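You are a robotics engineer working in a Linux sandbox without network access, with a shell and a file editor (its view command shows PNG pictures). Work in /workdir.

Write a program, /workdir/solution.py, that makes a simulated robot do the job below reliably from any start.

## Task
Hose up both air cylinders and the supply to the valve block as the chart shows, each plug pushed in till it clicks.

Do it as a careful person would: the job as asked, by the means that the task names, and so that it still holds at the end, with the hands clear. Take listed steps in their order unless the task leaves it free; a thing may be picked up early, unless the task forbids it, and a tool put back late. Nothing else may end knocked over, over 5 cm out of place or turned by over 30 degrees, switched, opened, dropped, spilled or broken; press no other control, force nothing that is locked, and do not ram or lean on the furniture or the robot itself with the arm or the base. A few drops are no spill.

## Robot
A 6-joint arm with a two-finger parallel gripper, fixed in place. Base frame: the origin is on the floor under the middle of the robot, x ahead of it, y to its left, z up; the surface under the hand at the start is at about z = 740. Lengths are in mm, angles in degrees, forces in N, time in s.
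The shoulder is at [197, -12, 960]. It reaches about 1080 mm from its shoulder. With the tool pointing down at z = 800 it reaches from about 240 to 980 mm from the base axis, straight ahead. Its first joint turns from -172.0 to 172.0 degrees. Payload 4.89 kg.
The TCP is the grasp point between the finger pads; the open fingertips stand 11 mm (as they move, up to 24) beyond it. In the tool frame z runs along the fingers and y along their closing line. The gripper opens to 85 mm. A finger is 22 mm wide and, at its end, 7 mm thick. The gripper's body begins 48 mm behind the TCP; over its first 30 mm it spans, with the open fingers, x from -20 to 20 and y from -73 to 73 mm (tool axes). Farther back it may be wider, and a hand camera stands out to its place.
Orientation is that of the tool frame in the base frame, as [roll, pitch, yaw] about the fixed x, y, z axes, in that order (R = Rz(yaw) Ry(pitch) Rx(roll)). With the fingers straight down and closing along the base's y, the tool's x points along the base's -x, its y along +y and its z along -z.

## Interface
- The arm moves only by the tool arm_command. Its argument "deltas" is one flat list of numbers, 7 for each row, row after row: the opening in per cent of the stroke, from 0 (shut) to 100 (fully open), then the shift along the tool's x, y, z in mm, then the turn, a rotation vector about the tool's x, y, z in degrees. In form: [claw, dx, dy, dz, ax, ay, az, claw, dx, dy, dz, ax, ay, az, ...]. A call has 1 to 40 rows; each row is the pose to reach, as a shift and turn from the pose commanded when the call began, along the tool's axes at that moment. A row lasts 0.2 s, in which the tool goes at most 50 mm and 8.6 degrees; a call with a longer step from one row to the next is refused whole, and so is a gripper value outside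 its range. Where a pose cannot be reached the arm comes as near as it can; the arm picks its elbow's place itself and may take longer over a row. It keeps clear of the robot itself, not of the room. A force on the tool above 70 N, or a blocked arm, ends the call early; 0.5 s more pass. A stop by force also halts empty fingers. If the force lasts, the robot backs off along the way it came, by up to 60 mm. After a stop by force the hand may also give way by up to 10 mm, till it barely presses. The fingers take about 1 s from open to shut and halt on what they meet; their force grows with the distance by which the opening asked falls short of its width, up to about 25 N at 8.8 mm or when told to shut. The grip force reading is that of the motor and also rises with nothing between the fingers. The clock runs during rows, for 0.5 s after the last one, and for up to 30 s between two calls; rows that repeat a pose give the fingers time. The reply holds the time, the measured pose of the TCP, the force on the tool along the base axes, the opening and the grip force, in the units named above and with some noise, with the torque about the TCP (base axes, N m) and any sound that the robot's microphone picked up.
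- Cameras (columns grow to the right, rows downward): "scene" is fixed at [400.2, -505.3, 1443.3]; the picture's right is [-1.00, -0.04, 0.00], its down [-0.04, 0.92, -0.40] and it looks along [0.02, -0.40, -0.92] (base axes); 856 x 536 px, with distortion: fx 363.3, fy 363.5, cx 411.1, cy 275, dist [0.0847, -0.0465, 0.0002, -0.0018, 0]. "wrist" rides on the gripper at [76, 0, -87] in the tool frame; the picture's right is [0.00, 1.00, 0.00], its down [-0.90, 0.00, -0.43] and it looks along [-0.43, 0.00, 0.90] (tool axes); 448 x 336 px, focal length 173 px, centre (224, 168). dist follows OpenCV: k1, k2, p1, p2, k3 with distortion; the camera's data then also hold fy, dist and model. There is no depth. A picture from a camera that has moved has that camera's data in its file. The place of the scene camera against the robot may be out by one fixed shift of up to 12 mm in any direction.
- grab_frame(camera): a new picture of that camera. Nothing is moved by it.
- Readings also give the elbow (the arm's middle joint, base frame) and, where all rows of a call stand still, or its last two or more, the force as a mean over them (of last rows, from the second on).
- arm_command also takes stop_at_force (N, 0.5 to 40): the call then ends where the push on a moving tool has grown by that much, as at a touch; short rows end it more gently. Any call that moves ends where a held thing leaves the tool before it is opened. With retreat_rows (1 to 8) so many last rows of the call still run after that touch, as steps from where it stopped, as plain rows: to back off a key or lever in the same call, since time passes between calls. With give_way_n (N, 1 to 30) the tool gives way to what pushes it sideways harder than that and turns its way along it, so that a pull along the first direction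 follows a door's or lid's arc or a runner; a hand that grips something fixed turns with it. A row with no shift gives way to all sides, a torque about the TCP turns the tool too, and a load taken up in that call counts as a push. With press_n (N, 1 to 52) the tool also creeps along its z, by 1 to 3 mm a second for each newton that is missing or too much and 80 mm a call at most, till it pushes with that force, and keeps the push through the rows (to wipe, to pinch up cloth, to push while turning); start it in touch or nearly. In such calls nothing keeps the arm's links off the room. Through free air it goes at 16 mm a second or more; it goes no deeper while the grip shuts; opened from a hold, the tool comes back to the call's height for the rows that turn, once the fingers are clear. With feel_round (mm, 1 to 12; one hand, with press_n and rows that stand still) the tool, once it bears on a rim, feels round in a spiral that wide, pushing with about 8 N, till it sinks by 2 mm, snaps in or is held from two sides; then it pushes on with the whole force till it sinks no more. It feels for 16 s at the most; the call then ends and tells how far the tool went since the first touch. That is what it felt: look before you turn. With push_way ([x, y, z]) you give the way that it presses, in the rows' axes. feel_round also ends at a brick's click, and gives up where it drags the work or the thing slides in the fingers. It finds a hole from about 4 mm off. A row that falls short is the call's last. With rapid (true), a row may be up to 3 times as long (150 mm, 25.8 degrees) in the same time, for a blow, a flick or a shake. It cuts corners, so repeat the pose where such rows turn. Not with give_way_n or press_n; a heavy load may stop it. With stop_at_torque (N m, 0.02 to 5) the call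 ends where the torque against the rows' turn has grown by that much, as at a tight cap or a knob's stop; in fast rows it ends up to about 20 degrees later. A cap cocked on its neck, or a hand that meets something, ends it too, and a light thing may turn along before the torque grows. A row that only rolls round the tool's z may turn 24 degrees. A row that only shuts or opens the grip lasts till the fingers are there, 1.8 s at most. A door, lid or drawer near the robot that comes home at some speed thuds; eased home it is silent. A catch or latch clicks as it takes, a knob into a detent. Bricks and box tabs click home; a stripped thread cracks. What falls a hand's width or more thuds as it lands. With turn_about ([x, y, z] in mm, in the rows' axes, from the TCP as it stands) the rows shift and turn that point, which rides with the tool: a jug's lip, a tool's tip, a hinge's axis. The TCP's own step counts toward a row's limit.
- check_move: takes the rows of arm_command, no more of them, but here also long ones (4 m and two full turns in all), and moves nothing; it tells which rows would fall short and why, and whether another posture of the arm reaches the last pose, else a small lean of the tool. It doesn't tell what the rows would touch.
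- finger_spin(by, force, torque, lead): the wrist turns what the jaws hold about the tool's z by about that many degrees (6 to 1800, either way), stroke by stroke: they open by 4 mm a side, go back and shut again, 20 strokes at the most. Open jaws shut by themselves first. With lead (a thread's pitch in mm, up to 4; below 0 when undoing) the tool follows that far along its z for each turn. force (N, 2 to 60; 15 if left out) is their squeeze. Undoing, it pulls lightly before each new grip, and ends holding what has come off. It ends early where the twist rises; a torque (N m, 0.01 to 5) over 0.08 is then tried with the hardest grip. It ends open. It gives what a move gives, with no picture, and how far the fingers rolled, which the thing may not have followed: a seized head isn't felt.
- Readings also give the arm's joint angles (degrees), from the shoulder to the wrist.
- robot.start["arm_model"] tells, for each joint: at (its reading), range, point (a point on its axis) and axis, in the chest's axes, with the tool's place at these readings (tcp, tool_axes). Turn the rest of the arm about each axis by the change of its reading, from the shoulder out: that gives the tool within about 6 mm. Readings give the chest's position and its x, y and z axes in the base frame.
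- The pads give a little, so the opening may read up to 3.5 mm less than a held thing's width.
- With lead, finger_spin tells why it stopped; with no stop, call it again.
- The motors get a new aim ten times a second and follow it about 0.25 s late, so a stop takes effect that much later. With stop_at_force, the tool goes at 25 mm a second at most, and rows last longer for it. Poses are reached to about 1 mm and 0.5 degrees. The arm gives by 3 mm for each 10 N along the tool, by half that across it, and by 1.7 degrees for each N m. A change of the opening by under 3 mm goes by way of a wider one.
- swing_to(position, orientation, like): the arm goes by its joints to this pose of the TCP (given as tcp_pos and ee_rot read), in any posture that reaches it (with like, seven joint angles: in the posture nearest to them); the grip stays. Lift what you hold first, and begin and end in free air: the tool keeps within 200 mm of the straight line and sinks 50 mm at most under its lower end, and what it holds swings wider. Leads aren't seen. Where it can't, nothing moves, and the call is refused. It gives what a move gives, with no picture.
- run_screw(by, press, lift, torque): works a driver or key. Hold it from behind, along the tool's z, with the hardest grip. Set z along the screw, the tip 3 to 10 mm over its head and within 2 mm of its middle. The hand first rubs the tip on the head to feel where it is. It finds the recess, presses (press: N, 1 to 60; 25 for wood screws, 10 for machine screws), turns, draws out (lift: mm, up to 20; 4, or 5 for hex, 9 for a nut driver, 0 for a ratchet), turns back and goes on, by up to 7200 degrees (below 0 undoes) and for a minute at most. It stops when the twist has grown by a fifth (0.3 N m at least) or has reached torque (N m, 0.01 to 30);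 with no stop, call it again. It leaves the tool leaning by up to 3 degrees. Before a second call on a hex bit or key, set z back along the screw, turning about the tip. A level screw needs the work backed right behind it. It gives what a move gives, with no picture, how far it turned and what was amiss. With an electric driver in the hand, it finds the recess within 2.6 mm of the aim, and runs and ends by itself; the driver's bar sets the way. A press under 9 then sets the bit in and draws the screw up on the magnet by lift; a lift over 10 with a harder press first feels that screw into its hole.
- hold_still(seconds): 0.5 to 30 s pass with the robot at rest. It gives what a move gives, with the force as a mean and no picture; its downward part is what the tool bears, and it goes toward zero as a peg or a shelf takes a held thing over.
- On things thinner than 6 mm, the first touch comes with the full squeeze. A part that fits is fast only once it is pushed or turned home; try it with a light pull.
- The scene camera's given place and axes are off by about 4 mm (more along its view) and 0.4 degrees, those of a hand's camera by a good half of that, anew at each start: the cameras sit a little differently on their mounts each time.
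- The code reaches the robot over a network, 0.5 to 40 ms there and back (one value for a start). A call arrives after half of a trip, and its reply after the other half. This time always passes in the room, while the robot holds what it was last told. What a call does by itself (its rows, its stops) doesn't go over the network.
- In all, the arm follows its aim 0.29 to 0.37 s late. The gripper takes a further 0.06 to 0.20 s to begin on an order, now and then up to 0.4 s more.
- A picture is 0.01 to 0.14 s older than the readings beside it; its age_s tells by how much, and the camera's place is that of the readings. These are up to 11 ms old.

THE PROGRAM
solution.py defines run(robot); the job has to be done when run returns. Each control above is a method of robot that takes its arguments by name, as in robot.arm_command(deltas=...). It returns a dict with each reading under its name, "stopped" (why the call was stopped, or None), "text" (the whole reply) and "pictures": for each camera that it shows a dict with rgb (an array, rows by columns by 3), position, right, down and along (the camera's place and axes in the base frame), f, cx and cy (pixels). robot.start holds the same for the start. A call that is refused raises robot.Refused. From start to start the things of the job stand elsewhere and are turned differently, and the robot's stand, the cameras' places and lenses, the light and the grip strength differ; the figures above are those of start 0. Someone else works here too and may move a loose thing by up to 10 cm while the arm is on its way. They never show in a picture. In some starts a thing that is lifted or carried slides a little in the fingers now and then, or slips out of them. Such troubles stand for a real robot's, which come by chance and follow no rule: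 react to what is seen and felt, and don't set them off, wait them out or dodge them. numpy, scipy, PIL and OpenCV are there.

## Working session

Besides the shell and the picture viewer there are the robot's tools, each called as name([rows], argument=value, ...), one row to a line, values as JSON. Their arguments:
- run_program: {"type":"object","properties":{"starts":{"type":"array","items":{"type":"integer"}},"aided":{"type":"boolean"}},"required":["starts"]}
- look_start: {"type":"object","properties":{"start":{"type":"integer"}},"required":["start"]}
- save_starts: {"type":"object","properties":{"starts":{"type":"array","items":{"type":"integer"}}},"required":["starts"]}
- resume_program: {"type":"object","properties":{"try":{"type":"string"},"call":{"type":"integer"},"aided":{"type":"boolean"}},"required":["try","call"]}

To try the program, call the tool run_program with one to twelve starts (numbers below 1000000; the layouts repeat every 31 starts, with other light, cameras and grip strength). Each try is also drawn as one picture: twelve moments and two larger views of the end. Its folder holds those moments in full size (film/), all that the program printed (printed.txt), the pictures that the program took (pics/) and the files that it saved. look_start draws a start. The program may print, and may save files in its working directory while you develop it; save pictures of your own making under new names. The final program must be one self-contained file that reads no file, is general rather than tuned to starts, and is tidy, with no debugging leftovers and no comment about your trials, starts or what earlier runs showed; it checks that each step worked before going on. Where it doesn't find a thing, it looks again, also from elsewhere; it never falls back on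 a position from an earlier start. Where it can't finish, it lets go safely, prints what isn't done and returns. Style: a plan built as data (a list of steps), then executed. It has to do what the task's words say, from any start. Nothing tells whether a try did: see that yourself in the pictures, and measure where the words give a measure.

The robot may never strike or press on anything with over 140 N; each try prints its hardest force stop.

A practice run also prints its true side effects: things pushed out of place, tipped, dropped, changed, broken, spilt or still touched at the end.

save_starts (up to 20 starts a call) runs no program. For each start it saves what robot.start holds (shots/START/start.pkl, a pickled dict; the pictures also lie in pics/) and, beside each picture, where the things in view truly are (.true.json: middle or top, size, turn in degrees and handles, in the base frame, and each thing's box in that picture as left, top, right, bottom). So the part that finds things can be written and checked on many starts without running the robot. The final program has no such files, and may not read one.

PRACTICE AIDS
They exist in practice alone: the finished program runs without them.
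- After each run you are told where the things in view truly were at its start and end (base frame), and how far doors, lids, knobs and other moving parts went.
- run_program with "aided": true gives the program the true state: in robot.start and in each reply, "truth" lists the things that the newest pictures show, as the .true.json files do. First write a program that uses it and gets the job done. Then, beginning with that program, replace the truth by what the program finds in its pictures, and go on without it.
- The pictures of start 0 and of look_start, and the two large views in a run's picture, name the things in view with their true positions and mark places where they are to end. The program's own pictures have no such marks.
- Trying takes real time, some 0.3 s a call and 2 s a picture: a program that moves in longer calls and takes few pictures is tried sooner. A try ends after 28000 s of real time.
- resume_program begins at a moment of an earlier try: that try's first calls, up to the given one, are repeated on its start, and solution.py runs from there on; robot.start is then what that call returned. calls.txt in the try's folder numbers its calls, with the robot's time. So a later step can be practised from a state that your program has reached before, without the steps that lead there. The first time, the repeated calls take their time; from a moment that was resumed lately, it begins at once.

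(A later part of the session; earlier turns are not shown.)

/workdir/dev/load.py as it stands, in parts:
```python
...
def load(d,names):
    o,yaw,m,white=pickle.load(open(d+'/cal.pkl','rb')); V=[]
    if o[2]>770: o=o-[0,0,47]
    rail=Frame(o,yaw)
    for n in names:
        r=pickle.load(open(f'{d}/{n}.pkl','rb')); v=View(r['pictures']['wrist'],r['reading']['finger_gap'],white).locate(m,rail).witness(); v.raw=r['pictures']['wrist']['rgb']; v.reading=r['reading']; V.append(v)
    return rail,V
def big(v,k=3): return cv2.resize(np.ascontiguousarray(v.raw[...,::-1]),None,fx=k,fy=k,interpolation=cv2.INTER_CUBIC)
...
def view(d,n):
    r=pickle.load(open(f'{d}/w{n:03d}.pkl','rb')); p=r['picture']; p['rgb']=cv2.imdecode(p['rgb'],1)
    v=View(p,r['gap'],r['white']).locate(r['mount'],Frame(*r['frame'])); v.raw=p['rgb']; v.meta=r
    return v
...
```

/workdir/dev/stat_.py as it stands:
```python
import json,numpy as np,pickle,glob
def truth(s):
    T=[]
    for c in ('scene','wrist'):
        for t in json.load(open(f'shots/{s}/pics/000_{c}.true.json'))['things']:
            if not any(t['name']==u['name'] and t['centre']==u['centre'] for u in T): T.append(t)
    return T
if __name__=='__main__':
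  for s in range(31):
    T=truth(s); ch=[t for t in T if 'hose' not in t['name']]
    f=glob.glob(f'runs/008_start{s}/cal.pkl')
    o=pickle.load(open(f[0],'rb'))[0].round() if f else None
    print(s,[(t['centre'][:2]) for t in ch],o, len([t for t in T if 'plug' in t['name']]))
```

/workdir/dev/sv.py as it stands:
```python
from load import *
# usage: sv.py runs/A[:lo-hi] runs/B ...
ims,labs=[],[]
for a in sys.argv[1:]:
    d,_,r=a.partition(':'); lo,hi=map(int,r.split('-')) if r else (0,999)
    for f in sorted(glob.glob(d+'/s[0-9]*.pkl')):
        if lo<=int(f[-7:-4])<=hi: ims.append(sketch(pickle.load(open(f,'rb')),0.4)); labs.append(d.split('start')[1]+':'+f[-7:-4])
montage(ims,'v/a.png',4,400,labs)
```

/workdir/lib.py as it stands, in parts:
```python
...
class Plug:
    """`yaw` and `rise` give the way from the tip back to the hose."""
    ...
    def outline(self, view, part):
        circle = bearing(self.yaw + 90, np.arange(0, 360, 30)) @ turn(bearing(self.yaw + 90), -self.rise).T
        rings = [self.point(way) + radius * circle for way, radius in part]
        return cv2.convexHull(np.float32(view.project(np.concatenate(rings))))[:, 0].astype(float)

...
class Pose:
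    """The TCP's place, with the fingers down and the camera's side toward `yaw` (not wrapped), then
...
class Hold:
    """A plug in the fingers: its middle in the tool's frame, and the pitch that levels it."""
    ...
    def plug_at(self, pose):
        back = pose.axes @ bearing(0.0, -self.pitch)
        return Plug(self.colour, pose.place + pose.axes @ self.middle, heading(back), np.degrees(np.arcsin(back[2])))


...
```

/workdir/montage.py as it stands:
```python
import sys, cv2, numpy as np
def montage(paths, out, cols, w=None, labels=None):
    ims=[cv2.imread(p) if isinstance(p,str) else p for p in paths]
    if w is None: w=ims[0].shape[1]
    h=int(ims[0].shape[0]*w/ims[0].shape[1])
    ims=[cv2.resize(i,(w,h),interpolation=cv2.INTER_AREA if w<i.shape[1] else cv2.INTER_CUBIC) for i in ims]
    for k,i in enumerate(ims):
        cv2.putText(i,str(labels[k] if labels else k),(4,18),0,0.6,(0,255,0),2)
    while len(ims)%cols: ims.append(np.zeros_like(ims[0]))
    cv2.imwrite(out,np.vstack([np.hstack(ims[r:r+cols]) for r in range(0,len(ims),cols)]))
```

View /workdir/v/a.png

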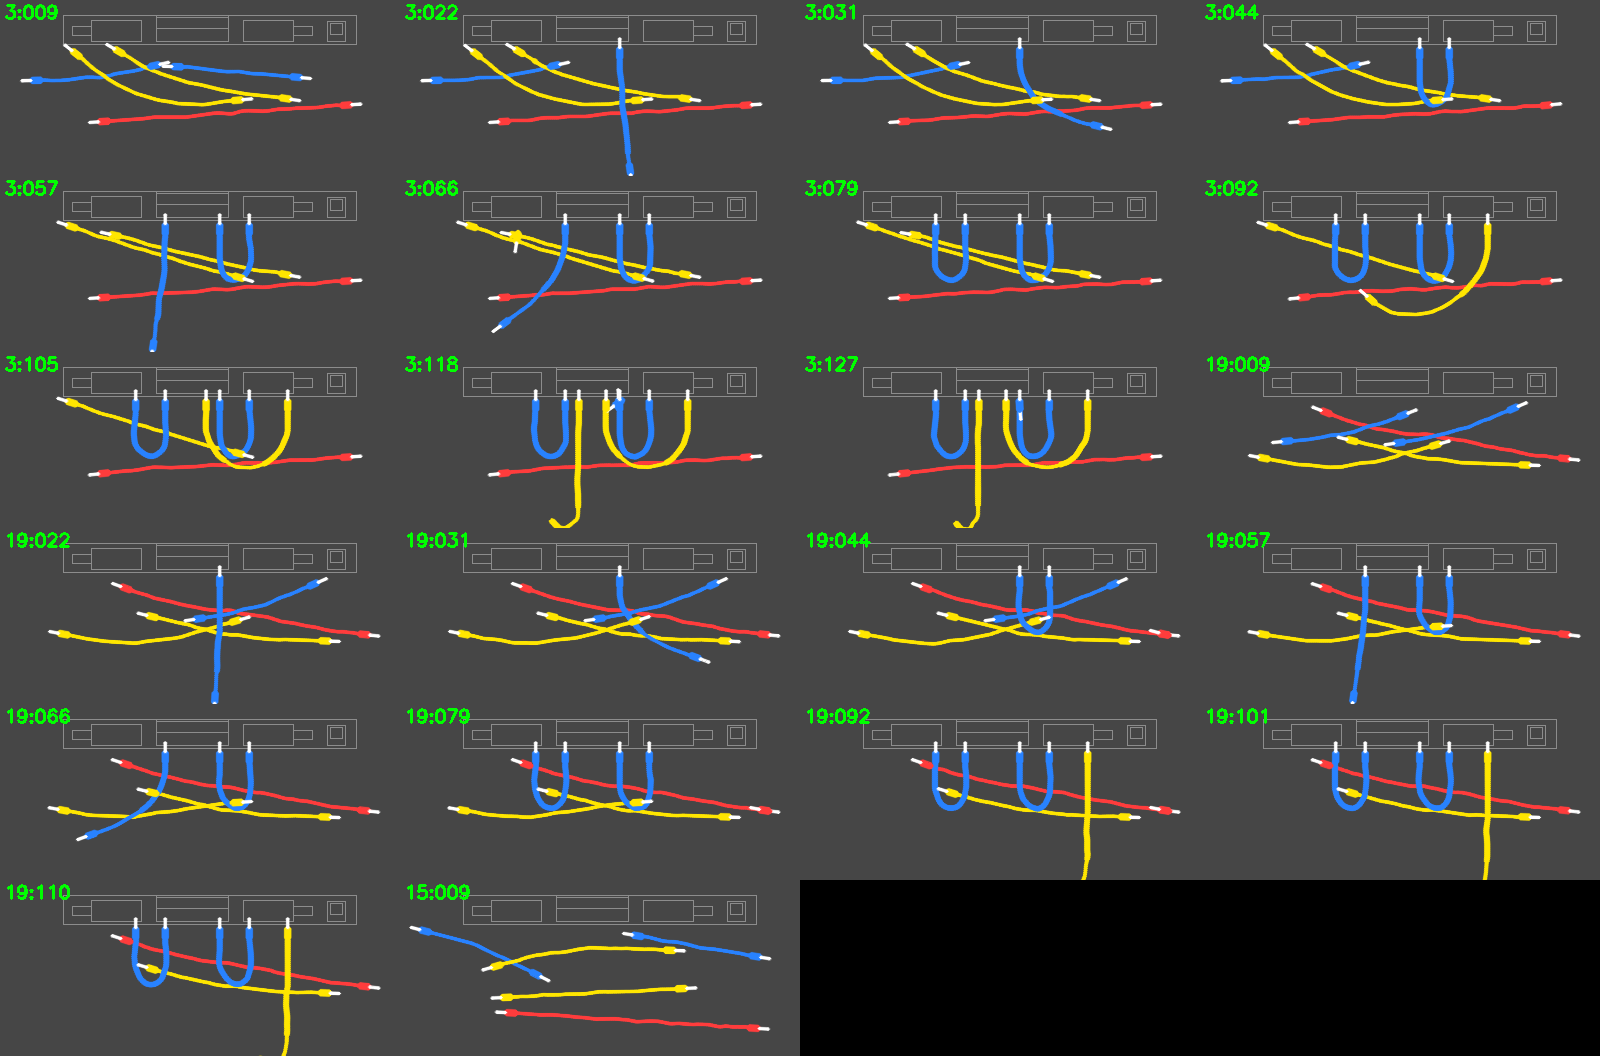

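```bash
cd /workdir && grep -n -B4 -m2 "fingers' way" runs/010_start10/log.txt | cut -c1-200 | head -24; echo; grep -h "NOTE" runs/010_start0/log.txt | cut -c1-110 | uniq -c; grep -h "left the\|slipped\|pop\|thud" runs/010_*/log.txt | cut -c1-220; python3 dev/sv.py runs/010_start10:0-50 runs/010_start0:0-175 runs/010_start15:40-110
```

```text
16-    #42 t58 Pose[-388.7  106.2   69. ][-5.   0.3  0.4] F [ 0.1  0.7 -0.6] gap 27.2  ["out of reach, approached as far as the arm can: row 2 (row 2: the arm would meet the robot's body; short by 12.
17-    #43 t58 Pose[-388.7  106.3   68. ][-5.   0.2  0.4] F [-0.1  0.4 -0.3] gap 27.2  ["out of reach, approached as far as the arm can: row 1 (row 1: the arm would meet the robot's body; short by 4.0
18-    #44 t59 Pose[-388.7  106.3   68. ][-5.   0.3  0.4] F [ 0.1  0.1 -0.5] gap 27.2  ["out of reach, approached as far as the arm can: row 1 (row 1: the arm would meet the robot's body; short by 5.0
19-    #45 t60 Pose[-388.7  106.3   68. ][-5.   0.2  0.4] F [ 0.2  0.2 -0.1] gap 27.2  ["out of reach, approached as far as the arm can: row 1 (row 1: the arm would meet the robot's body; short by 4.0
20:! take something is in the fingers' way pics 21-20
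21:NOTE the blue hose from valve A1 to cylinder A1: something is in the fingers' way

      3 NOTE the blue hose from valve A1 to cylinder A1: no plug of that hose is clearly in sight
      1 NOTE the blue hose from valve A1 to cylinder A1: the hose is caught
      1 NOTE the blue hose from valve A1 to cylinder A1: the plug lay awkwardly
      1 NOTE the blue hose from valve A2 to cylinder A2: the plug lay awkwardly
      1 NOTE the yellow hose from valve B2 to cylinder B2: the plug did not go in
      9 NOTE the yellow hose from valve B2 to cylinder B2: no plug of that hose is clearly in sight
    #497 t789 Pose[-34.   40.4  65.6][90.1 21.1 -0. ] F [-0.   0.7 -0.1] gap 0.0 stopped in row 6: the held thing left the tool; the commanded pose is now the measured one ['stopped in row 6: the held thing left the tool
    #498 t790 Pose[-32.5  50.6  70.2][90.1 20.6  0.1] F [ 0.3 -0.2 -0.3] gap 0.0  ['heard: thud, thud'] 
```

View /workdir/v/a.png

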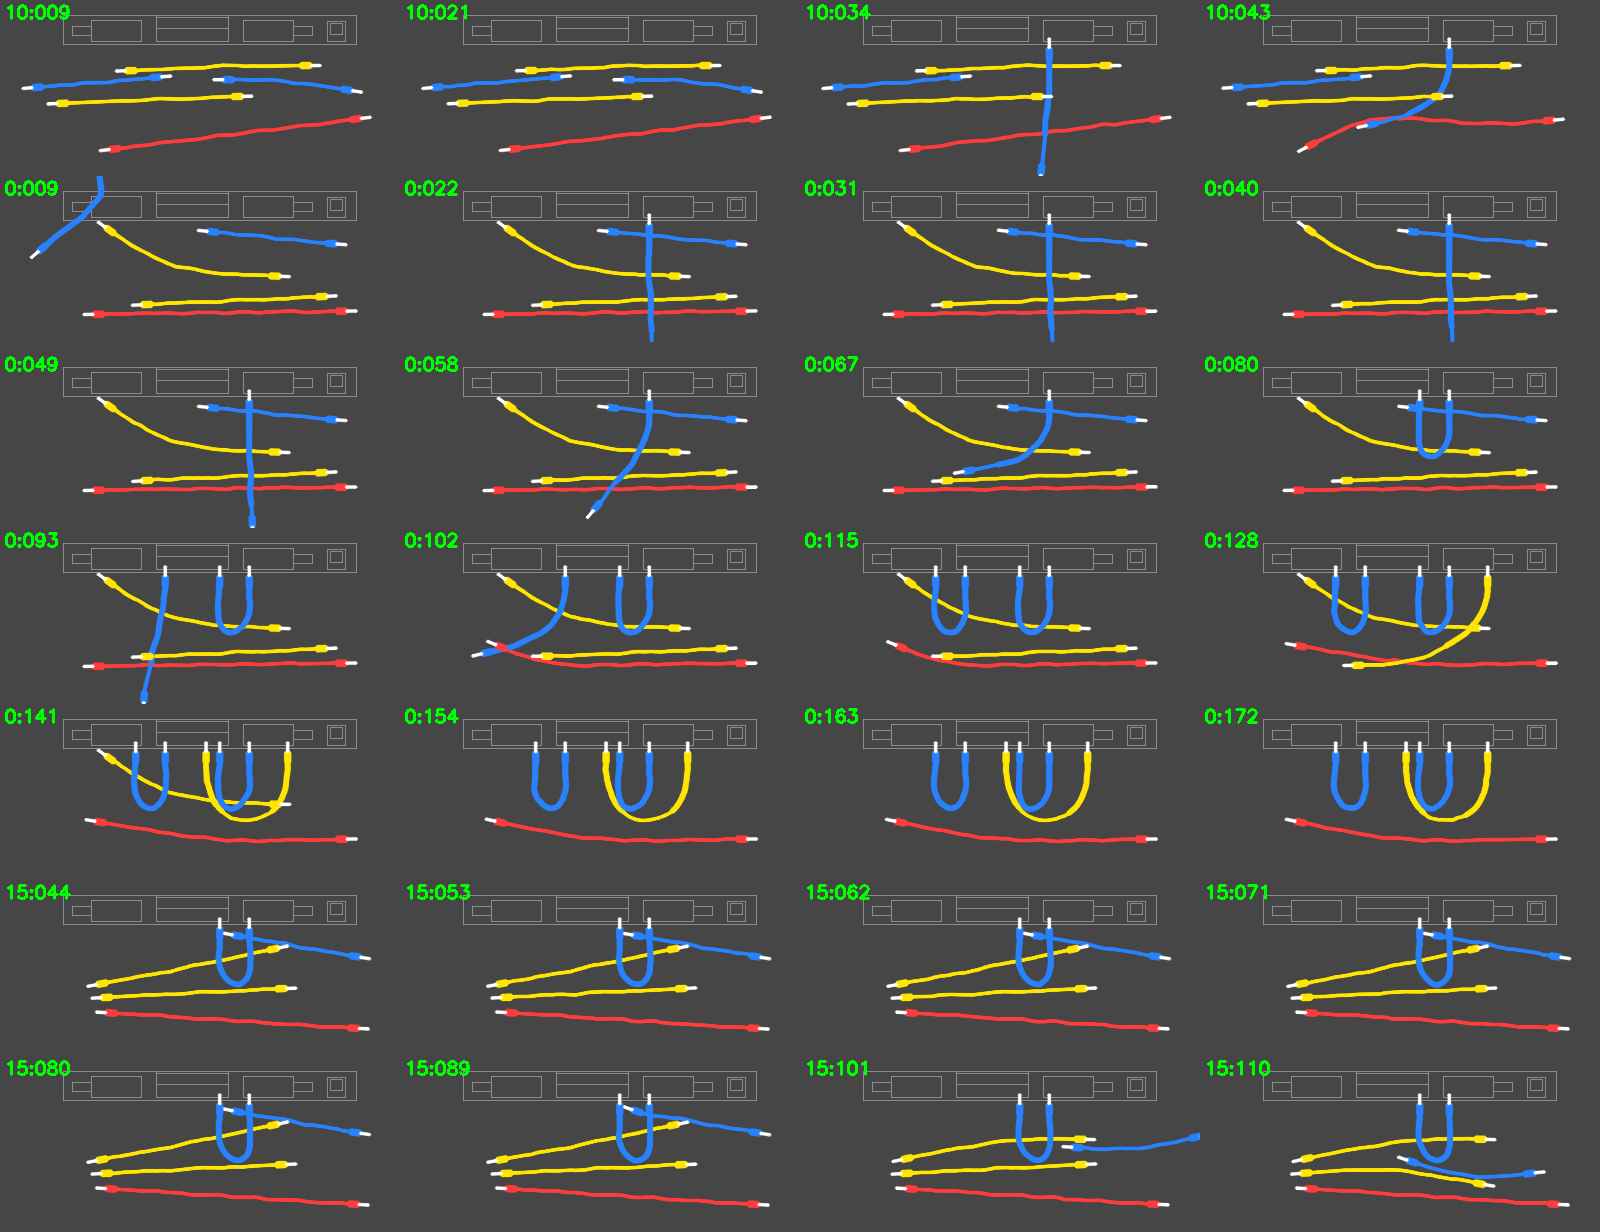

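```bash
cd /workdir && grep -n "CARRY_HEIGHT =" runs/009_start10/solution.py; grep -n -A22 "def bring" runs/009_start10/solution.py | head -50; sed -n 12,17p runs/010_start10/log.txt | cut -c1-420; grep -n "frame" runs/010_start10/log.txt | head -2; python3 - <<'EOF'
import json,glob,pickle
t=json.load(open(glob.glob('shots/10/**/*scene*.true.json',recursive=True)[0]))
for x in (t if isinstance(t,list) else t.get('things',t)): print({k:v for k,v in x.items() if k in('name','middle','top','size')})
print(pickle.load(open('dev/rails.pkl','rb')))
EOF
sed -n 488,500p runs/010_start0/log.txt | cut -c1-10 >/dev/null; grep -n -B14 "left the" runs/010_start0/log.txt | cut -c1-150
```

```text
662:CARRY_HEIGHT = 110.0    # of the TCP
990:    def bring(self, start, seat, second):
991-        """Carry the held plug up and round to stand in front of its port."""
992-        lifted = start.drawn_back((CARRY_HEIGHT - start.place[2]) / -start.axes[2, 2])
993-        ahead = seat.shifted(85 * OUT + (CARRY_HEIGHT - seat.place[2]) * UP)
994-        midway = lifted.toward(ahead, 0.5)
995-        midway.place[1] = max(midway.place[1], 140.0)
996-        self.carry(*map(self.arm.within_reach, (lifted, midway, ahead)))
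997-
998-    def push_home(self, seat):
999-        """Push the held plug into the bore till it clicks. False if it doesn't find the bore."""
1000-        arm = self.arm
1001-        ready = seat.shifted(20 * OUT)
1002-        self.carry(seat.shifted(34 * OUT + 3 * UP), ready, speed=80)
1003-        for up, along in ((0, 0), (1.5, 0), (-1.5, 0), (3, 0), (-3, 0), (0, 1.5), (0, -1.5)):
1004-            aim = ready.shifted(up * UP + along * ALONG)
1005-            arm.settle(aim, within=0.4)
1006-            arm.nudge(-13 * OUT, speed=10, rest=2)
1007-            if arm.clicked:
1008-                return True
1009-            if arm.force @ OUT < 9:
1010-                for _ in range(6):
1011-                    arm.nudge(-4 * OUT, speed=10, rest=2)
1012-                    if arm.clicked:
    #36 t53 Pose[-316.4  185.4  135.7][ 4.3 -0.3 -0. ] F [-0.3 -0.1 -0.3] gap 27.4  ["out of reach, approached as far as the arm can: row 17 (row 17: the arm would meet the robot's body; short by 34.0 mm and 4.0 degrees)"] 
    #38 t55 Pose[-397.    40.8  130.7][-3.9  0.2 -0.1] F [ 0.3 -0.3  0.9] gap 27.4  ["out of reach, approached as far as the arm can: row 5 (row 5: the arm would meet the robot's body; short by 9.0 mm and 0.0 degrees)"] 
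< look_closely Plug(blue [-399.2  107.8    7.5] y-5 r0.0 s0.99) pics 18-20
> take Grip(Pose[-387.2  106.7   24.7][-5.1  0.   0. ] gap 27 cost 0 shove 0) 15.0 [call 41]
    #42 t58 Pose[-388.7  106.2   69. ][-5.   0.3  0.4] F [ 0.1  0.7 -0.6] gap 27.2  ["out of reach, approached as far as the arm can: row 2 (row 2: the arm would meet the robot's body; short by 12.0 mm and 0.0 degrees)"] 
    #43 t58 Pose[-388.7  106.3   68. ][-5.   0.2  0.4] F [-0.1  0.4 -0.3] gap 27.2  ["out of reach, approached as far as the arm can: row 1 (row 1: the arm would meet the robot's body; short by 4.0 mm and 0.0 degrees)"] 
3:    frame Frame(origin=array([ 401. , -576.9,  740.2]), yaw=np.float64(0.04149940145595086)) [-2.7  0.4  2.  -0.1  0.1  0. ]
{'name': 'red air hose'}
{'name': 'red hose plug', 'size': [15.0, 17.0, 50.0]}
{'name': 'red hose plug', 'size': [15.0, 17.0, 50.0]}
{'name': 'yellow air hose'}
{'name': 'yellow hose plug', 'size': [15.0, 17.0, 50.0]}
{'name': 'yellow hose plug', 'size': [15.0, 17.0, 50.0]}
{'name': 'yellow air hose'}
{'name': 'yellow hose plug', 'size': [15.0, 17.0, 50.0]}
{'name': 'yellow hose plug', 'size': [15.0, 17.0, 50.0]}
{'name': 'blue air hose'}
{'name': 'blue hose plug', 'size': [15.0, 17.0, 50.0]}
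{'name': 'blue hose plug', 'size': [15.0, 17.0, 50.0]}
{'name': 'blue air hose'}
{'name': 'blue hose plug', 'size': [15.0, 17.0, 50.0]}
{'name': 'blue hose plug', 'size': [15.0, 17.0, 50.0]}
{'name': 'hose chart', 'size': [420.0, 193.0, 265.0]}
{0: array([ 500, -577,  740]), 1: array([ 500, -627,  740]), 2: array([ 450, -577,  740]), 3: array([ 550, -577,  740]), 4: array([ 550, -577,  740]), 5: array([ 450, -577,  740]), 6: array([ 450, -577,  740]), 7: array([ 450, -527,  740]), 8: array([ 500, -527,  740]), 9: array([ 450, -527,  740]), 10: array([ 400, -577,  740]), 11: array([ 600, -527,  740]), 12: array([ 450, -577,  740]), 13: array([ 400, -627,  740]), 14: array([ 550, -527,  740]), 15: array([ 600, -527,  740]), 16: array([ 400, -627,  740]), 17: array([ 400, -527,  740]), 18: array([ 450, -527,  740]), 19: array([ 550, -527,  740]), 20: array([ 550, -577,  740]), 21: array([ 500, -527,  740]), 22: array([ 450, -527,  740]), 23: array([ 550, -527,  740]), 24: array([ 500, -627,  740]), 25: array([ 500, -527,  740]), 26: array([ 600, -527,  740]), 27: array([ 550, -527,  740]), 28: array([ 450, -577,  740]), 29: array([ 450, -677,  740]), 30: array([ 500, -627,  740])}
352-    #483 t769 Pose[-33.5  51.8  72.2][89.9 20.4 -0.1] F [-0.3  0.5  1. ] gap 14.9   
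353-    #484 t770 Pose[-33.3  51.6  73.4][89.9 20.4 -0.1] F [ 0.2  0.5 -0.1] gap 14.9   
354-    #485 t771 Pose[-34.1  52.6  72.4][89.9 20.4 -0.1] F [0.2 0.3 0.6] gap 14.9   
355-    #486 t773 Pose[-34.4  44.3  71.6][90.  19.4 -0.1] F [-0.5 14.6 -1.6] gap 14.9   
356-    #487 t774 Pose[-33.4  47.3  74.3][90.  21.4  0.4] F [ 0.  -0.3 -0.4] gap 14.9   
357-    #488 t775 Pose[-34.6  51.2  67.1][90.  20.8 -0.1] F [ 0.2  0.1 -0.3] gap 14.9   
358-    #489 t776 Pose[-33.6  52.2  66. ][90.  20.3 -0.1] F [ 0.3  0.  -0.2] gap 14.9   
359-    #490 t778 Pose[-34.   40.8  65.9][90.  20.1 -0.1] F [ 0.9  3.2 -1.1] gap 14.9   
360-    #491 t780 Pose[-34.1  38.   66.3][90.1 19.9 -0.1] F [ 1.2  7.7 -0.7] gap 14.9   
361-    #492 t781 Pose[-33.8  35.5  66. ][90.  19.6  0. ] F [-1.  12.6  2. ] gap 14.9   
362-    #493 t783 Pose[-33.9  33.   66.1][90.1 19.3 -0.1] F [ 0.6 17.   2.6] gap 14.9   
363-    #494 t784 Pose[-33.9  29.4  66.9][90.3 19.4 -0.2] F [ 2.2 16.8  3.8] gap 14.9   
364-    #495 t786 Pose[-33.6  25.3  68.2][90.1 19.3 -0.1] F [-0.1 18.4  4.5] gap 14.4   
365-    #496 t787 Pose[-33.3  21.5  68.5][90.1 19.4 -0.1] F [-0.7 18.9  7.8] gap 14.4   
366:    #497 t789 Pose[-34.   40.4  65.6][90.1 21.1 -0. ] F [-0.   0.7 -0.1] gap 0.0 stopped in row 6: the held thing left the tool; the commanded pos
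```

View /workdir/runs/010_start3/film.png

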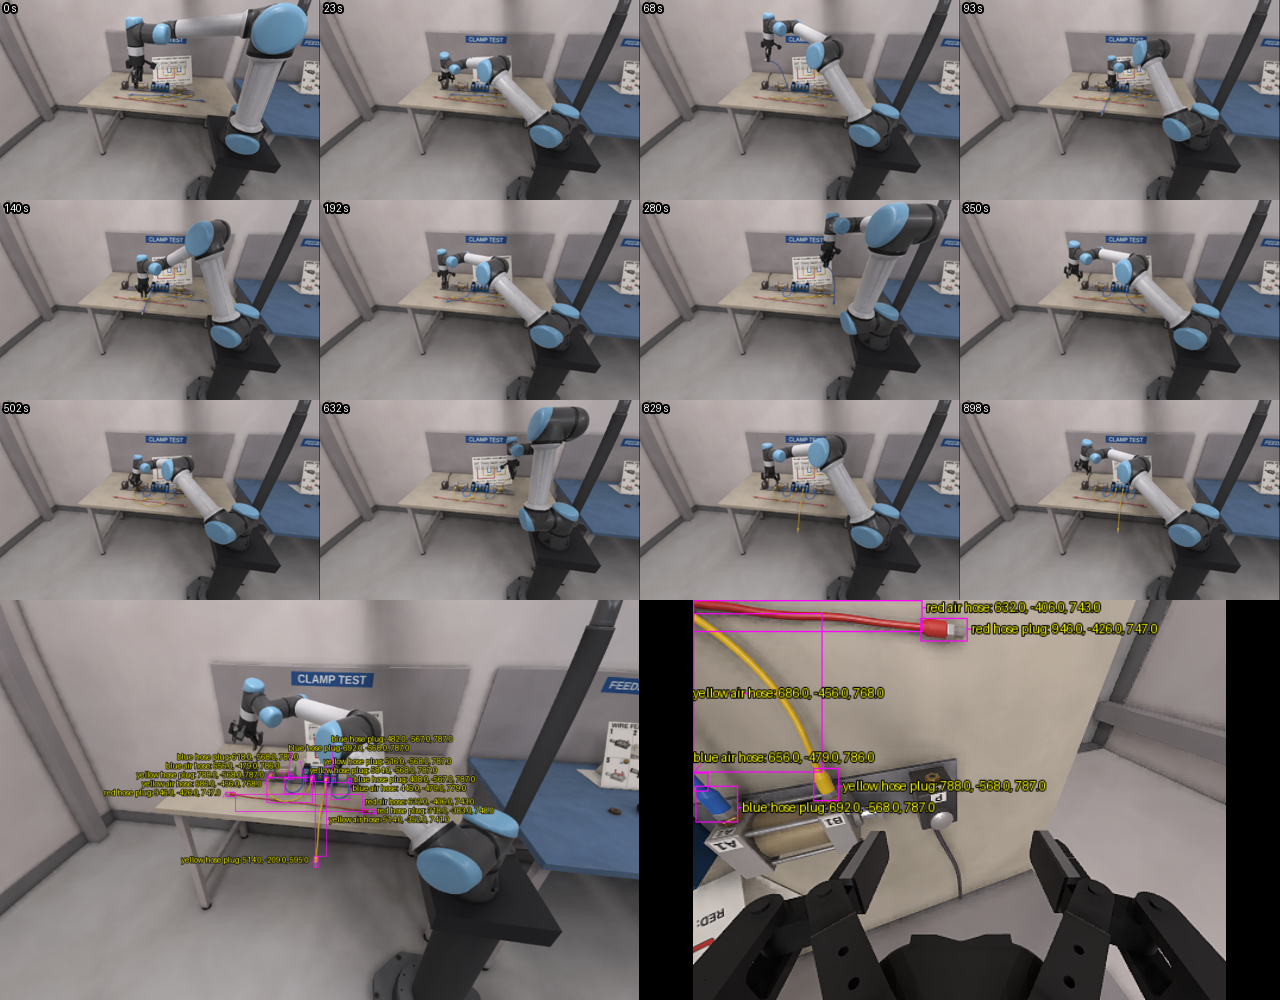

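```bash
cd /workdir && grep -n -B32 "#483 " runs/010_start0/log.txt | cut -c1-170 | grep -v "^--" | head -36; cat > dev/hv.py <<'EOF'
from load import *
ims,labs=[],[]
for d in sys.argv[1:]:
    for f in sorted(glob.glob(d+'/w*.pkl')):
        r=pickle.load(open(f,'rb'))
        if r['hold']:
            v=view(d,int(f[-7:-4])); h=Hold(**r['hold']); pose=Pose(*r['pose']); p=h.plug_at(pose); k=3
            im=big(v,k)
            for part in (Plug.SLEEVE,Plug.NUT,((-25.,4.5),(-9.,4.5))):
                c=(p.outline(v,part)+.5)*k-.5; cv2.polylines(im,[np.int32(c*16)],True,(0,255,0),1,cv2.LINE_AA,4)
            ims.append(im[150*k:270*k,194*k:254*k]); labs.append(d.split('start')[1]+':'+f[-7:-4]+' p%.0f'%h.pitch)
montage(ims[:27],'v/b.png',9,180,labs[:27])
EOF
python3 dev/hv.py runs/010_start0 runs/010_start3 runs/010_start23 runs/010_start15
```

```text
320-    [('b', 4.1, True), ('b', 3.8, True), ('y', 6.5, True), ('y', 11.8, True), ('r', 3.6, True)] {'b': 11.9, 'y': 10.9, 'r': 11.2} 10
321-> choose the yellow hose from valve B2 to cylinder B2 Scene [call 452]
322-< choose (Hose(11.8), Plug(yellow [-214.9   19.     7.4] y35 r4.1 s0.96), valve B2, Grip(Pose[-197.6   33.9   28.5][35.5 28.  -6. ] gap 20 cost 99 shove 0), curve to 
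323-> look_closely Plug(yellow [-214.9   19.     7.4] y35 r4.1 s0.96) Grip(Pose[-197.6   33.9   28.5][35.5 28.  -6. ] gap 20 cost 99 shove 0) [call 452]
324-< look_closely Plug(yellow [-215.1   18.8    7.5] y35 r0.0 s0.98) pics 150-152
325-> take Grip(Pose[-201.1   34.1   29.6][ 34.5  20.  -12. ] gap 27 cost 110 shove 0) 15.0 [call 458]
326-    #459 t715 Pose[-196.9   39.9   47.1][ 34.5  20.3 -11.6] F [-0.2  0.5  0.6] gap 26.5   
327-    #460 t716 Pose[-198.4   40.    44.9][ 34.3  19.6 -11.8] F [ 0.4  0.5 -0.4] gap 26.5   
328-    #461 t717 Pose[-200.5   35.8   29.4][ 34.8  19.9 -12.3] F [ 0.1  0.4 -0.2] gap 26.5   {'stop_at_force': 6}
329-    #462 t718 Pose[-200.1   34.5   29.6][ 34.4  20.4 -12. ] F [-0.5  0.4  0.3] gap 26.5   
330-    #463 t719 Pose[-200.1   34.5   29.5][ 34.4  20.4 -12. ] F [-0.1  0.2  0.1] gap 14.9   
331-< take Pose[-200.1   34.5   29.6][ 34.4  20.4 -12. ] 
332-> draw_out_and_lay Scene Hose(11.8) curve to [-377.6  224.9] Pose[-34.  117.3 110. ][90.  20.4  0. ] [call 463]
333-    #464 t728 Pose[-195.3   73.9  215. ][34.5 20.3 -7.9] F [ 0.2  0.2 -0.8] gap 14.9   {'stop_at_force': 7}
334-    #465 t736 Pose[-199.3  104.1  408.5][34.6 20.1 -2.8] F [-0.4 -0.4 -1.1] gap 14.9   {'stop_at_force': 7}
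335-    #466 t741 Pose[-201.7  119.8  501. ][34.6 20.3 -0.1] F [-0.4  0.4 -1.4] gap 14.9   {'stop_at_force': 7}
336-    #467 t744 Pose[-313.7  173.2  499.8][120.7  20.2   0.1] F [-0.4 -0.6 -0.1] gap 14.9  ["out of reach, approached as far as the arm can: row 13 (row 13: the arm wou
337-    #468 t751 Pose[-34.7 119.  109.9][90.4 20.4 -0.2] F [1.2 0.  0.5] gap 14.9   
338-> push_home Pose[-34.   32.3  69.6][90.  20.4  0. ] [call 469]
339-    #470 t753 Pose[-34.9  51.5  69.5][89.8 20.3 -0.1] F [-0.7  0.1 -0.5] gap 14.9   
340-    #471 t754 Pose[-33.8  52.6  69.5][89.8 20.5 -0. ] F [-0.1  0.6  0.1] gap 14.9   
341-    #472 t756 Pose[-34.3  44.9  68.8][89.9 19.5  0.1] F [-0.8 16.4 -1.7] gap 14.9   
342-    #473 t757 Pose[-34.5  47.5  71.6][89.9 21.  -0. ] F [-0.4  0.6  0.1] gap 14.9   
343-    #474 t758 Pose[-34.7  51.6  70.7][89.9 21.  -0. ] F [-0.6  0.3  0.2] gap 14.9   
344-    #475 t759 Pose[-33.7  51.5  70.7][90.4 20.5  0. ] F [-0.7  0.5  0. ] gap 14.9   
345-    #476 t760 Pose[-33.5  52.5  70.8][90.  20.   0.1] F [-0.1 -0.1  0.5] gap 14.9   
346-    #477 t762 Pose[-33.7  44.8  70.1][90.1 19.2  0.2] F [-0.3 15.7 -1.1] gap 14.9   
347-    #478 t763 Pose[-32.9  47.4  72.4][89.7 21.3  0. ] F [0.2 0.7 0. ] gap 14.9   
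348-    #479 t764 Pose[-34.5  51.5  68.3][90.2 20.8 -0. ] F [ 0.8  0.  -0.9] gap 14.9   
349-    #480 t765 Pose[-33.7  52.6  68.3][89.7 20.3  0.1] F [-0.7 -0.4 -0.4] gap 14.9   
350-    #481 t767 Pose[-34.3  44.3  66.4][89.9 19.4  0.1] F [ 0.6 15.5 -1.5] gap 14.9   
351-    #482 t768 Pose[-34.1  46.5  69.3][90.  21.4 -0.2] F [-0.6 -0.7 -0.2] gap 14.9   
352:    #483 t769 Pose[-33.5  51.8  72.2][89.9 20.4 -0.1] F [-0.3  0.5  1. ] gap 14.9   
```

View /workdir/v/b.png

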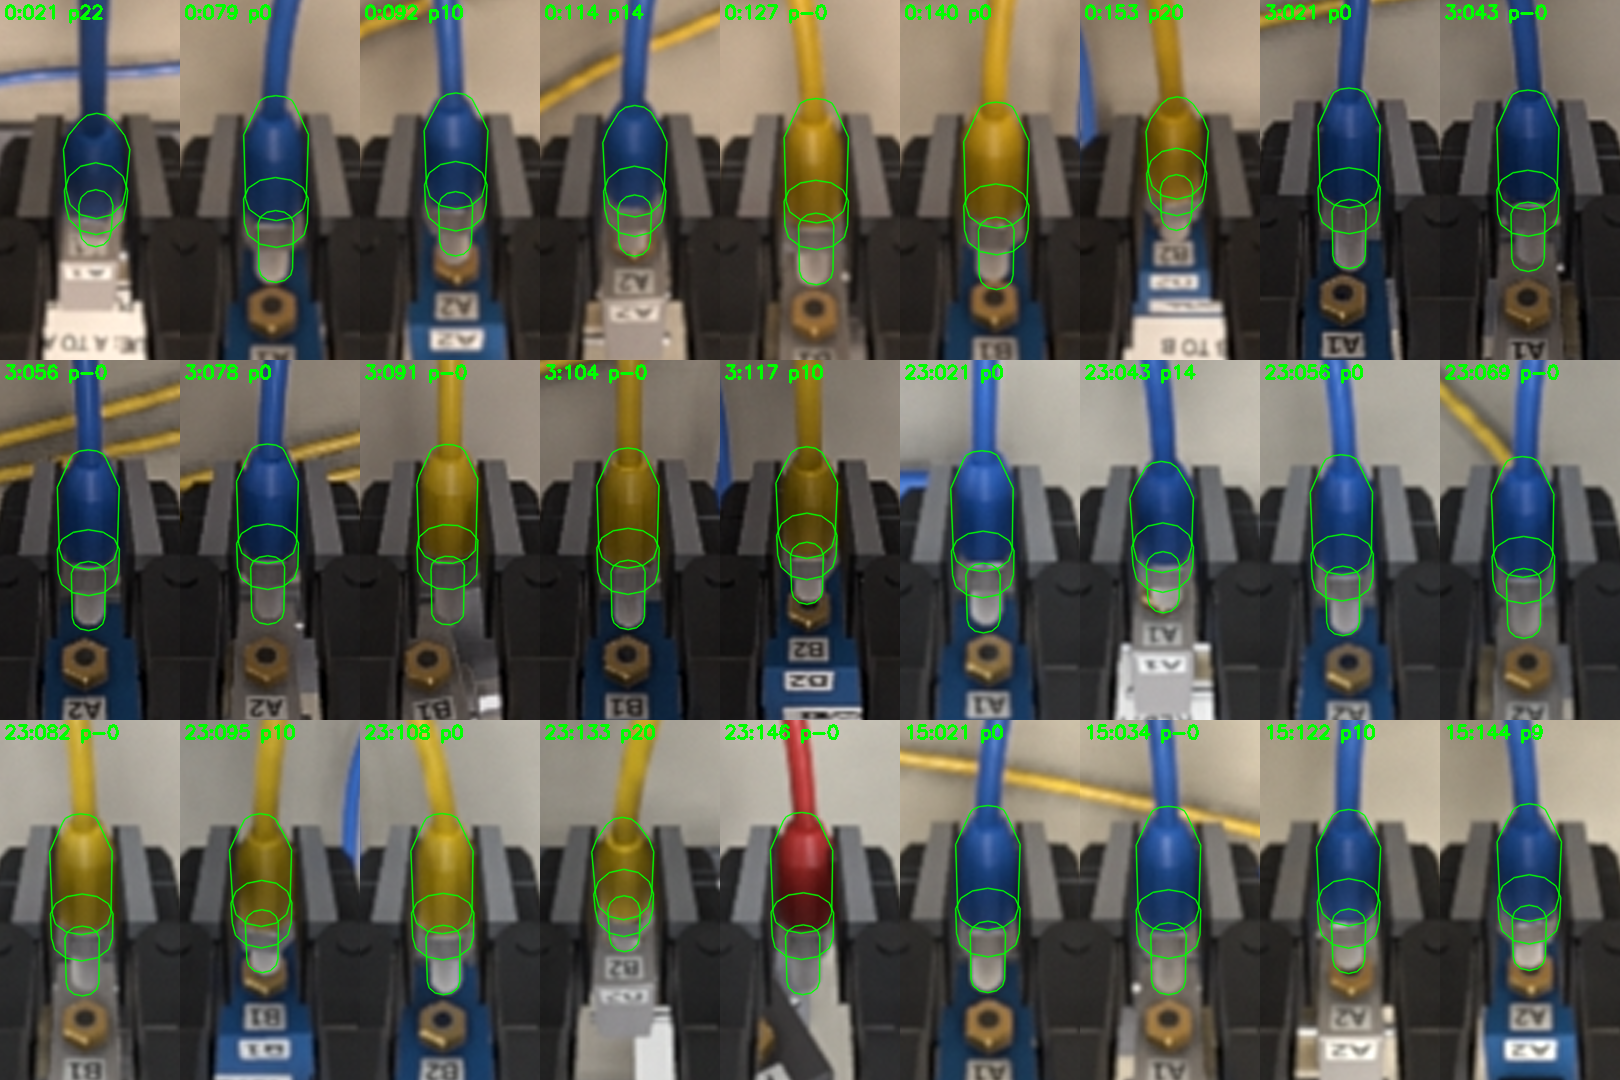

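```bash
cd /workdir && for f in runs/010_*/log.txt runs/009*/log.txt; do echo $f $(grep -m1 -o "origin=array([^)]*)" $f); grep "out of reach" $f | sed -E 's/F \[[^]]*\] gap [0-9.]+//; s/out of reach, approached as far as the arm can://' | cut -c1-200 | awk 'NR<=5'; done; grep -A6 "draw_out_and_lay" runs/010_start23/log.txt | tail -8 | cut -c1-140; python3 -c "
import json,glob
t=json.load(open(glob.glob('shots/10/**/*scene*.true.json',recursive=True)[0])); print(t[1] if isinstance(t,list) else t)"
```

```text
runs/010_start0/log.txt origin=array([ 499.1, -577.3, 740. ])
    #467 t744 Pose[-313.7  173.2  499.8][120.7  20.2   0.1]   [" row 13 (row 13: the arm would meet the robot's body; short by 10.0 mm and 7.0 degrees)"] 
runs/010_start10/log.txt origin=array([ 401. , -576.9, 740.2])
    #26 t34 Pose[-361.2  140.1  198.1][90.4  0.2 -0.2]   [" row 4 (row 4: the arm would meet the robot's body; short by 20.0 mm and 0.0 degrees)"] 
    #36 t53 Pose[-316.4  185.4  135.7][ 4.3 -0.3 -0. ]   [" row 17 (row 17: the arm would meet the robot's body; short by 34.0 mm and 4.0 degrees)"] 
    #38 t55 Pose[-397.    40.8  130.7][-3.9  0.2 -0.1]   [" row 5 (row 5: the arm would meet the robot's body; short by 9.0 mm and 0.0 degrees)"] 
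    #42 t58 Pose[-388.7  106.2   69. ][-5.   0.3  0.4]   [" row 2 (row 2: the arm would meet the robot's body; short by 12.0 mm and 0.0 degrees)"] 
    #43 t58 Pose[-388.7  106.3   68. ][-5.   0.2  0.4]   [" row 1 (row 1: the arm would meet the robot's body; short by 4.0 mm and 0.0 degrees)"] 
runs/010_start15/log.txt origin=array([ 599.8, -527.4, 740. ])
runs/010_start19/log.txt origin=array([ 550.4, -527.3, 739.9])
runs/010_start23/log.txt origin=array([ 550.7, -526.2, 740.1])
runs/010_start3/log.txt origin=array([ 550.4, -576.3, 741. ])
runs/009_start10/log.txt origin=array([ 401. , -576.8, 740. ])
    #26 t34 Pose[-360.1  139.9  198. ][90.1 -0.   0.1]   [" row 4 (row 4: the arm would meet the robot's body; short by 19.0 mm and 0.0 degrees)"] 
    #61 t83 Pose[-360.5  140.1  198.1][89.7  0.2 -0. ]   [" row 4 (row 4: the arm would meet the robot's body; short by 33.0 mm and 0.0 degrees)"] 
    #112 t147 Pose[-358.   142.5  195.9][90.  -0.1 -0.1]   [" row 4 (row 4: the arm would meet the robot's body; short by 16.0 mm and 0.0 degrees)"] 
    #144 t193 Pose[-314.7  183.3  214.7][90.2 -0.3 -0.1]   [" row 5 (row 5: the arm would meet the robot's body; short by 28.0 mm and 0.0 degrees)"] 
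    #199 t264 Pose[-357.3  144.3  193.9][90.1  0.2  0.1]   [" row 4 (row 4: the arm would meet the robot's body; short by 15.0 mm and 0.0 degrees)"] 
--
> draw_out_and_lay Scene Hose(1.8) curve to [-151.   254.5] Pose[351.7 107.6 110. ][ 90.   -0.1 -28. ] [call 474]
    #475 t752 Pose[199.  215.4 619.3][168.9  25.5   5.8] F [-0.3 -0.5  0.9] gap 14.7   
    #476 t756 Pose[-109.1  214.4  621.6][134.6  -0.1   0.1] F [ 0.   0.  -0.8] gap 14.7   
    #477 t765 Pose[330.6 115.4 134. ][ 92.7  -0.2 -26.5] F [ 1.   0.5 -1.1] gap 14.7   
    #478 t766 Pose[352.3 109.4 108.9][ 90.4   0.  -28.2] F [-1.  -0.4 -1.1] gap 14.7   
> push_home Pose[351.7  22.6  62.6][ 90.   -0.1 -28. ] [call 479]
    #480 t768 Pose[351.9  43.1  63. ][ 89.8  -0.1 -28.1] F [-0.4  0.7  0.2] gap 14.7   
{'time_s': 0.0, 'things': [{'name': 'red air hose', 'centre': [507.0, -353.0, 743.0], 'corners': [[795.0, -389.0, 747.0], [219.0, -317.0, 747.0], [219.0, -317.0, 747.0], [795.0, -389.0, 747.0]], 'top_z': 747.0, 'box': [182, 463, 494, 520]}, {'name': 'red hose plug', 'centre': [820.0, -392.0, 747.0], 'size': [15.0, 17.0, 50.0], 'yaw': -5.0, 'tilt': 90, 'foot_top_z': [740.0, 755.0], 'box': [154, 459, 186, 472]}, {'name': 'red hose plug', 'centre': [194.0, -314.0, 747.0], 'size': [15.0, 17.0, 50.0], 'yaw': -5.0, 'tilt': 90, 'foot_top_z': [740.0, 755.0]}, {'name': 'yellow air hose', 'centre': [464.0, -520.0, 744.0], 'corners': [[669.0, -524.0, 747.0], [260.0, -512.0, 747.0], [260.0, -512.0, 747.0], [669.0, -524.0, 747.0]], 'top_z': 747.0, 'box': [264, 385, 491, 403]}, {'name': 'yellow hose plug', 'centre': [694.0, -524.0, 747.0], 'size': [15.0, 17.0, 50.0], 'yaw': -1.0, 'tilt': 90, 'foot_top_z': [740.0, 755.0], 'box': [236, 382, 266, 393]}, {'name': 'yellow hose plug', 'centre': [235.0, -511.0, 747.0], 'size': [15.0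, 17.0, 50.0], 'yaw': 2.0, 'tilt': 90, 'foot_top_z': [740.0, 755.0], 'box': [491, 396, 520, 407]}, {'name': 'yellow air hose', 'centre': [293.0, -438.0, 744.0], 'corners': [[498.0, -446.0, 747.0], [89.0, -431.0, 747.0], [89.0, -431.0, 747.0], [498.0, -446.0, 747.0]], 'top_z': 747.0, 'box': [357, 433, 590, 456]}, {'name': 'yellow hose plug', 'centre': [523.0, -447.0, 747.0], 'size': [15.0, 17.0, 50.0], 'yaw': 4.0, 'tilt': 90, 'foot_top_z': [740.0, 755.0], 'box': [329, 429, 358, 440]}, {'name': 'yellow hose plug', 'centre': [64.0, -430.0, 747.0], 'size': [15.0, 17.0, 50.0], 'yaw': 1.0, 'tilt': 90, 'foot_top_z': [740.0, 755.0], 'box': [589, 449, 620, 460]}, {'name': 'blue air hose', 'centre': [638.0, -482.0, 744.0], 'corners': [[772.0, -465.0, 747.0], [772.0, -465.0, 747.0], [504.0, -489.0, 747.0], [504.0, -489.0, 747.0]], 'top_z': 747.0, 'box': [201, 405, 356, 423]}, {'name': 'blue hose plug', 'centre': [797.0, -461.0, 747.0], 'size': [15.0, 17.0, 50.0], 'yaw': 11.0, 'tilt': 90, 'foot_top_z': [740.0, 755.0], 'box': [172, 416, 202, 429]}, {'name': 'blue hose plug', 'centre': [479.0, -488.0, 747.0], 'size': [15.0, 17.0, 50.0], 'yaw': -5.0, 'tilt': 90, 'foot_top_z': [740.0, 755.0], 'box': [355, 405, 383, 415]}, {'name': 'blue air hose', 'centre': [161.0, -483.0, 744.0], 'corners': [[295.0, -494.0, 747.0], [26.0, -471.0, 747.0], [26.0, -471.0, 747.0], [295.0, -494.0, 747.0]], 'top_z': 747.0, 'box': [472, 409, 626, 432]}, {'name': 'blue hose plug', 'centre': [320.0, -496.0, 747.0], 'size': [15.0, 17.0, 50.0], 'yaw': -6.0, 'tilt': 90, 'foot_top_z': [740.0, 755.0], 'box': [444, 402, 472, 414]}, {'name': 'blue hose plug', 'centre': [1.0, -469.0, 747.0], 'size': [15.0, 17.0, 50.0], 'yaw': -4.0, 'tilt': 90, 'foot_top_z': [740.0, 755.0], 'box': [624, 427, 655, 439]}, {'name': 'hose chart',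 'centre': [380.0, -776.0, 873.0], 'size': [420.0, 193.0, 265.0], 'yaw': 180.0, 'tilt': 0, 'foot_top_z': [740.0, 1005.0], 'box': [267, 166, 612, 310]}]}
```

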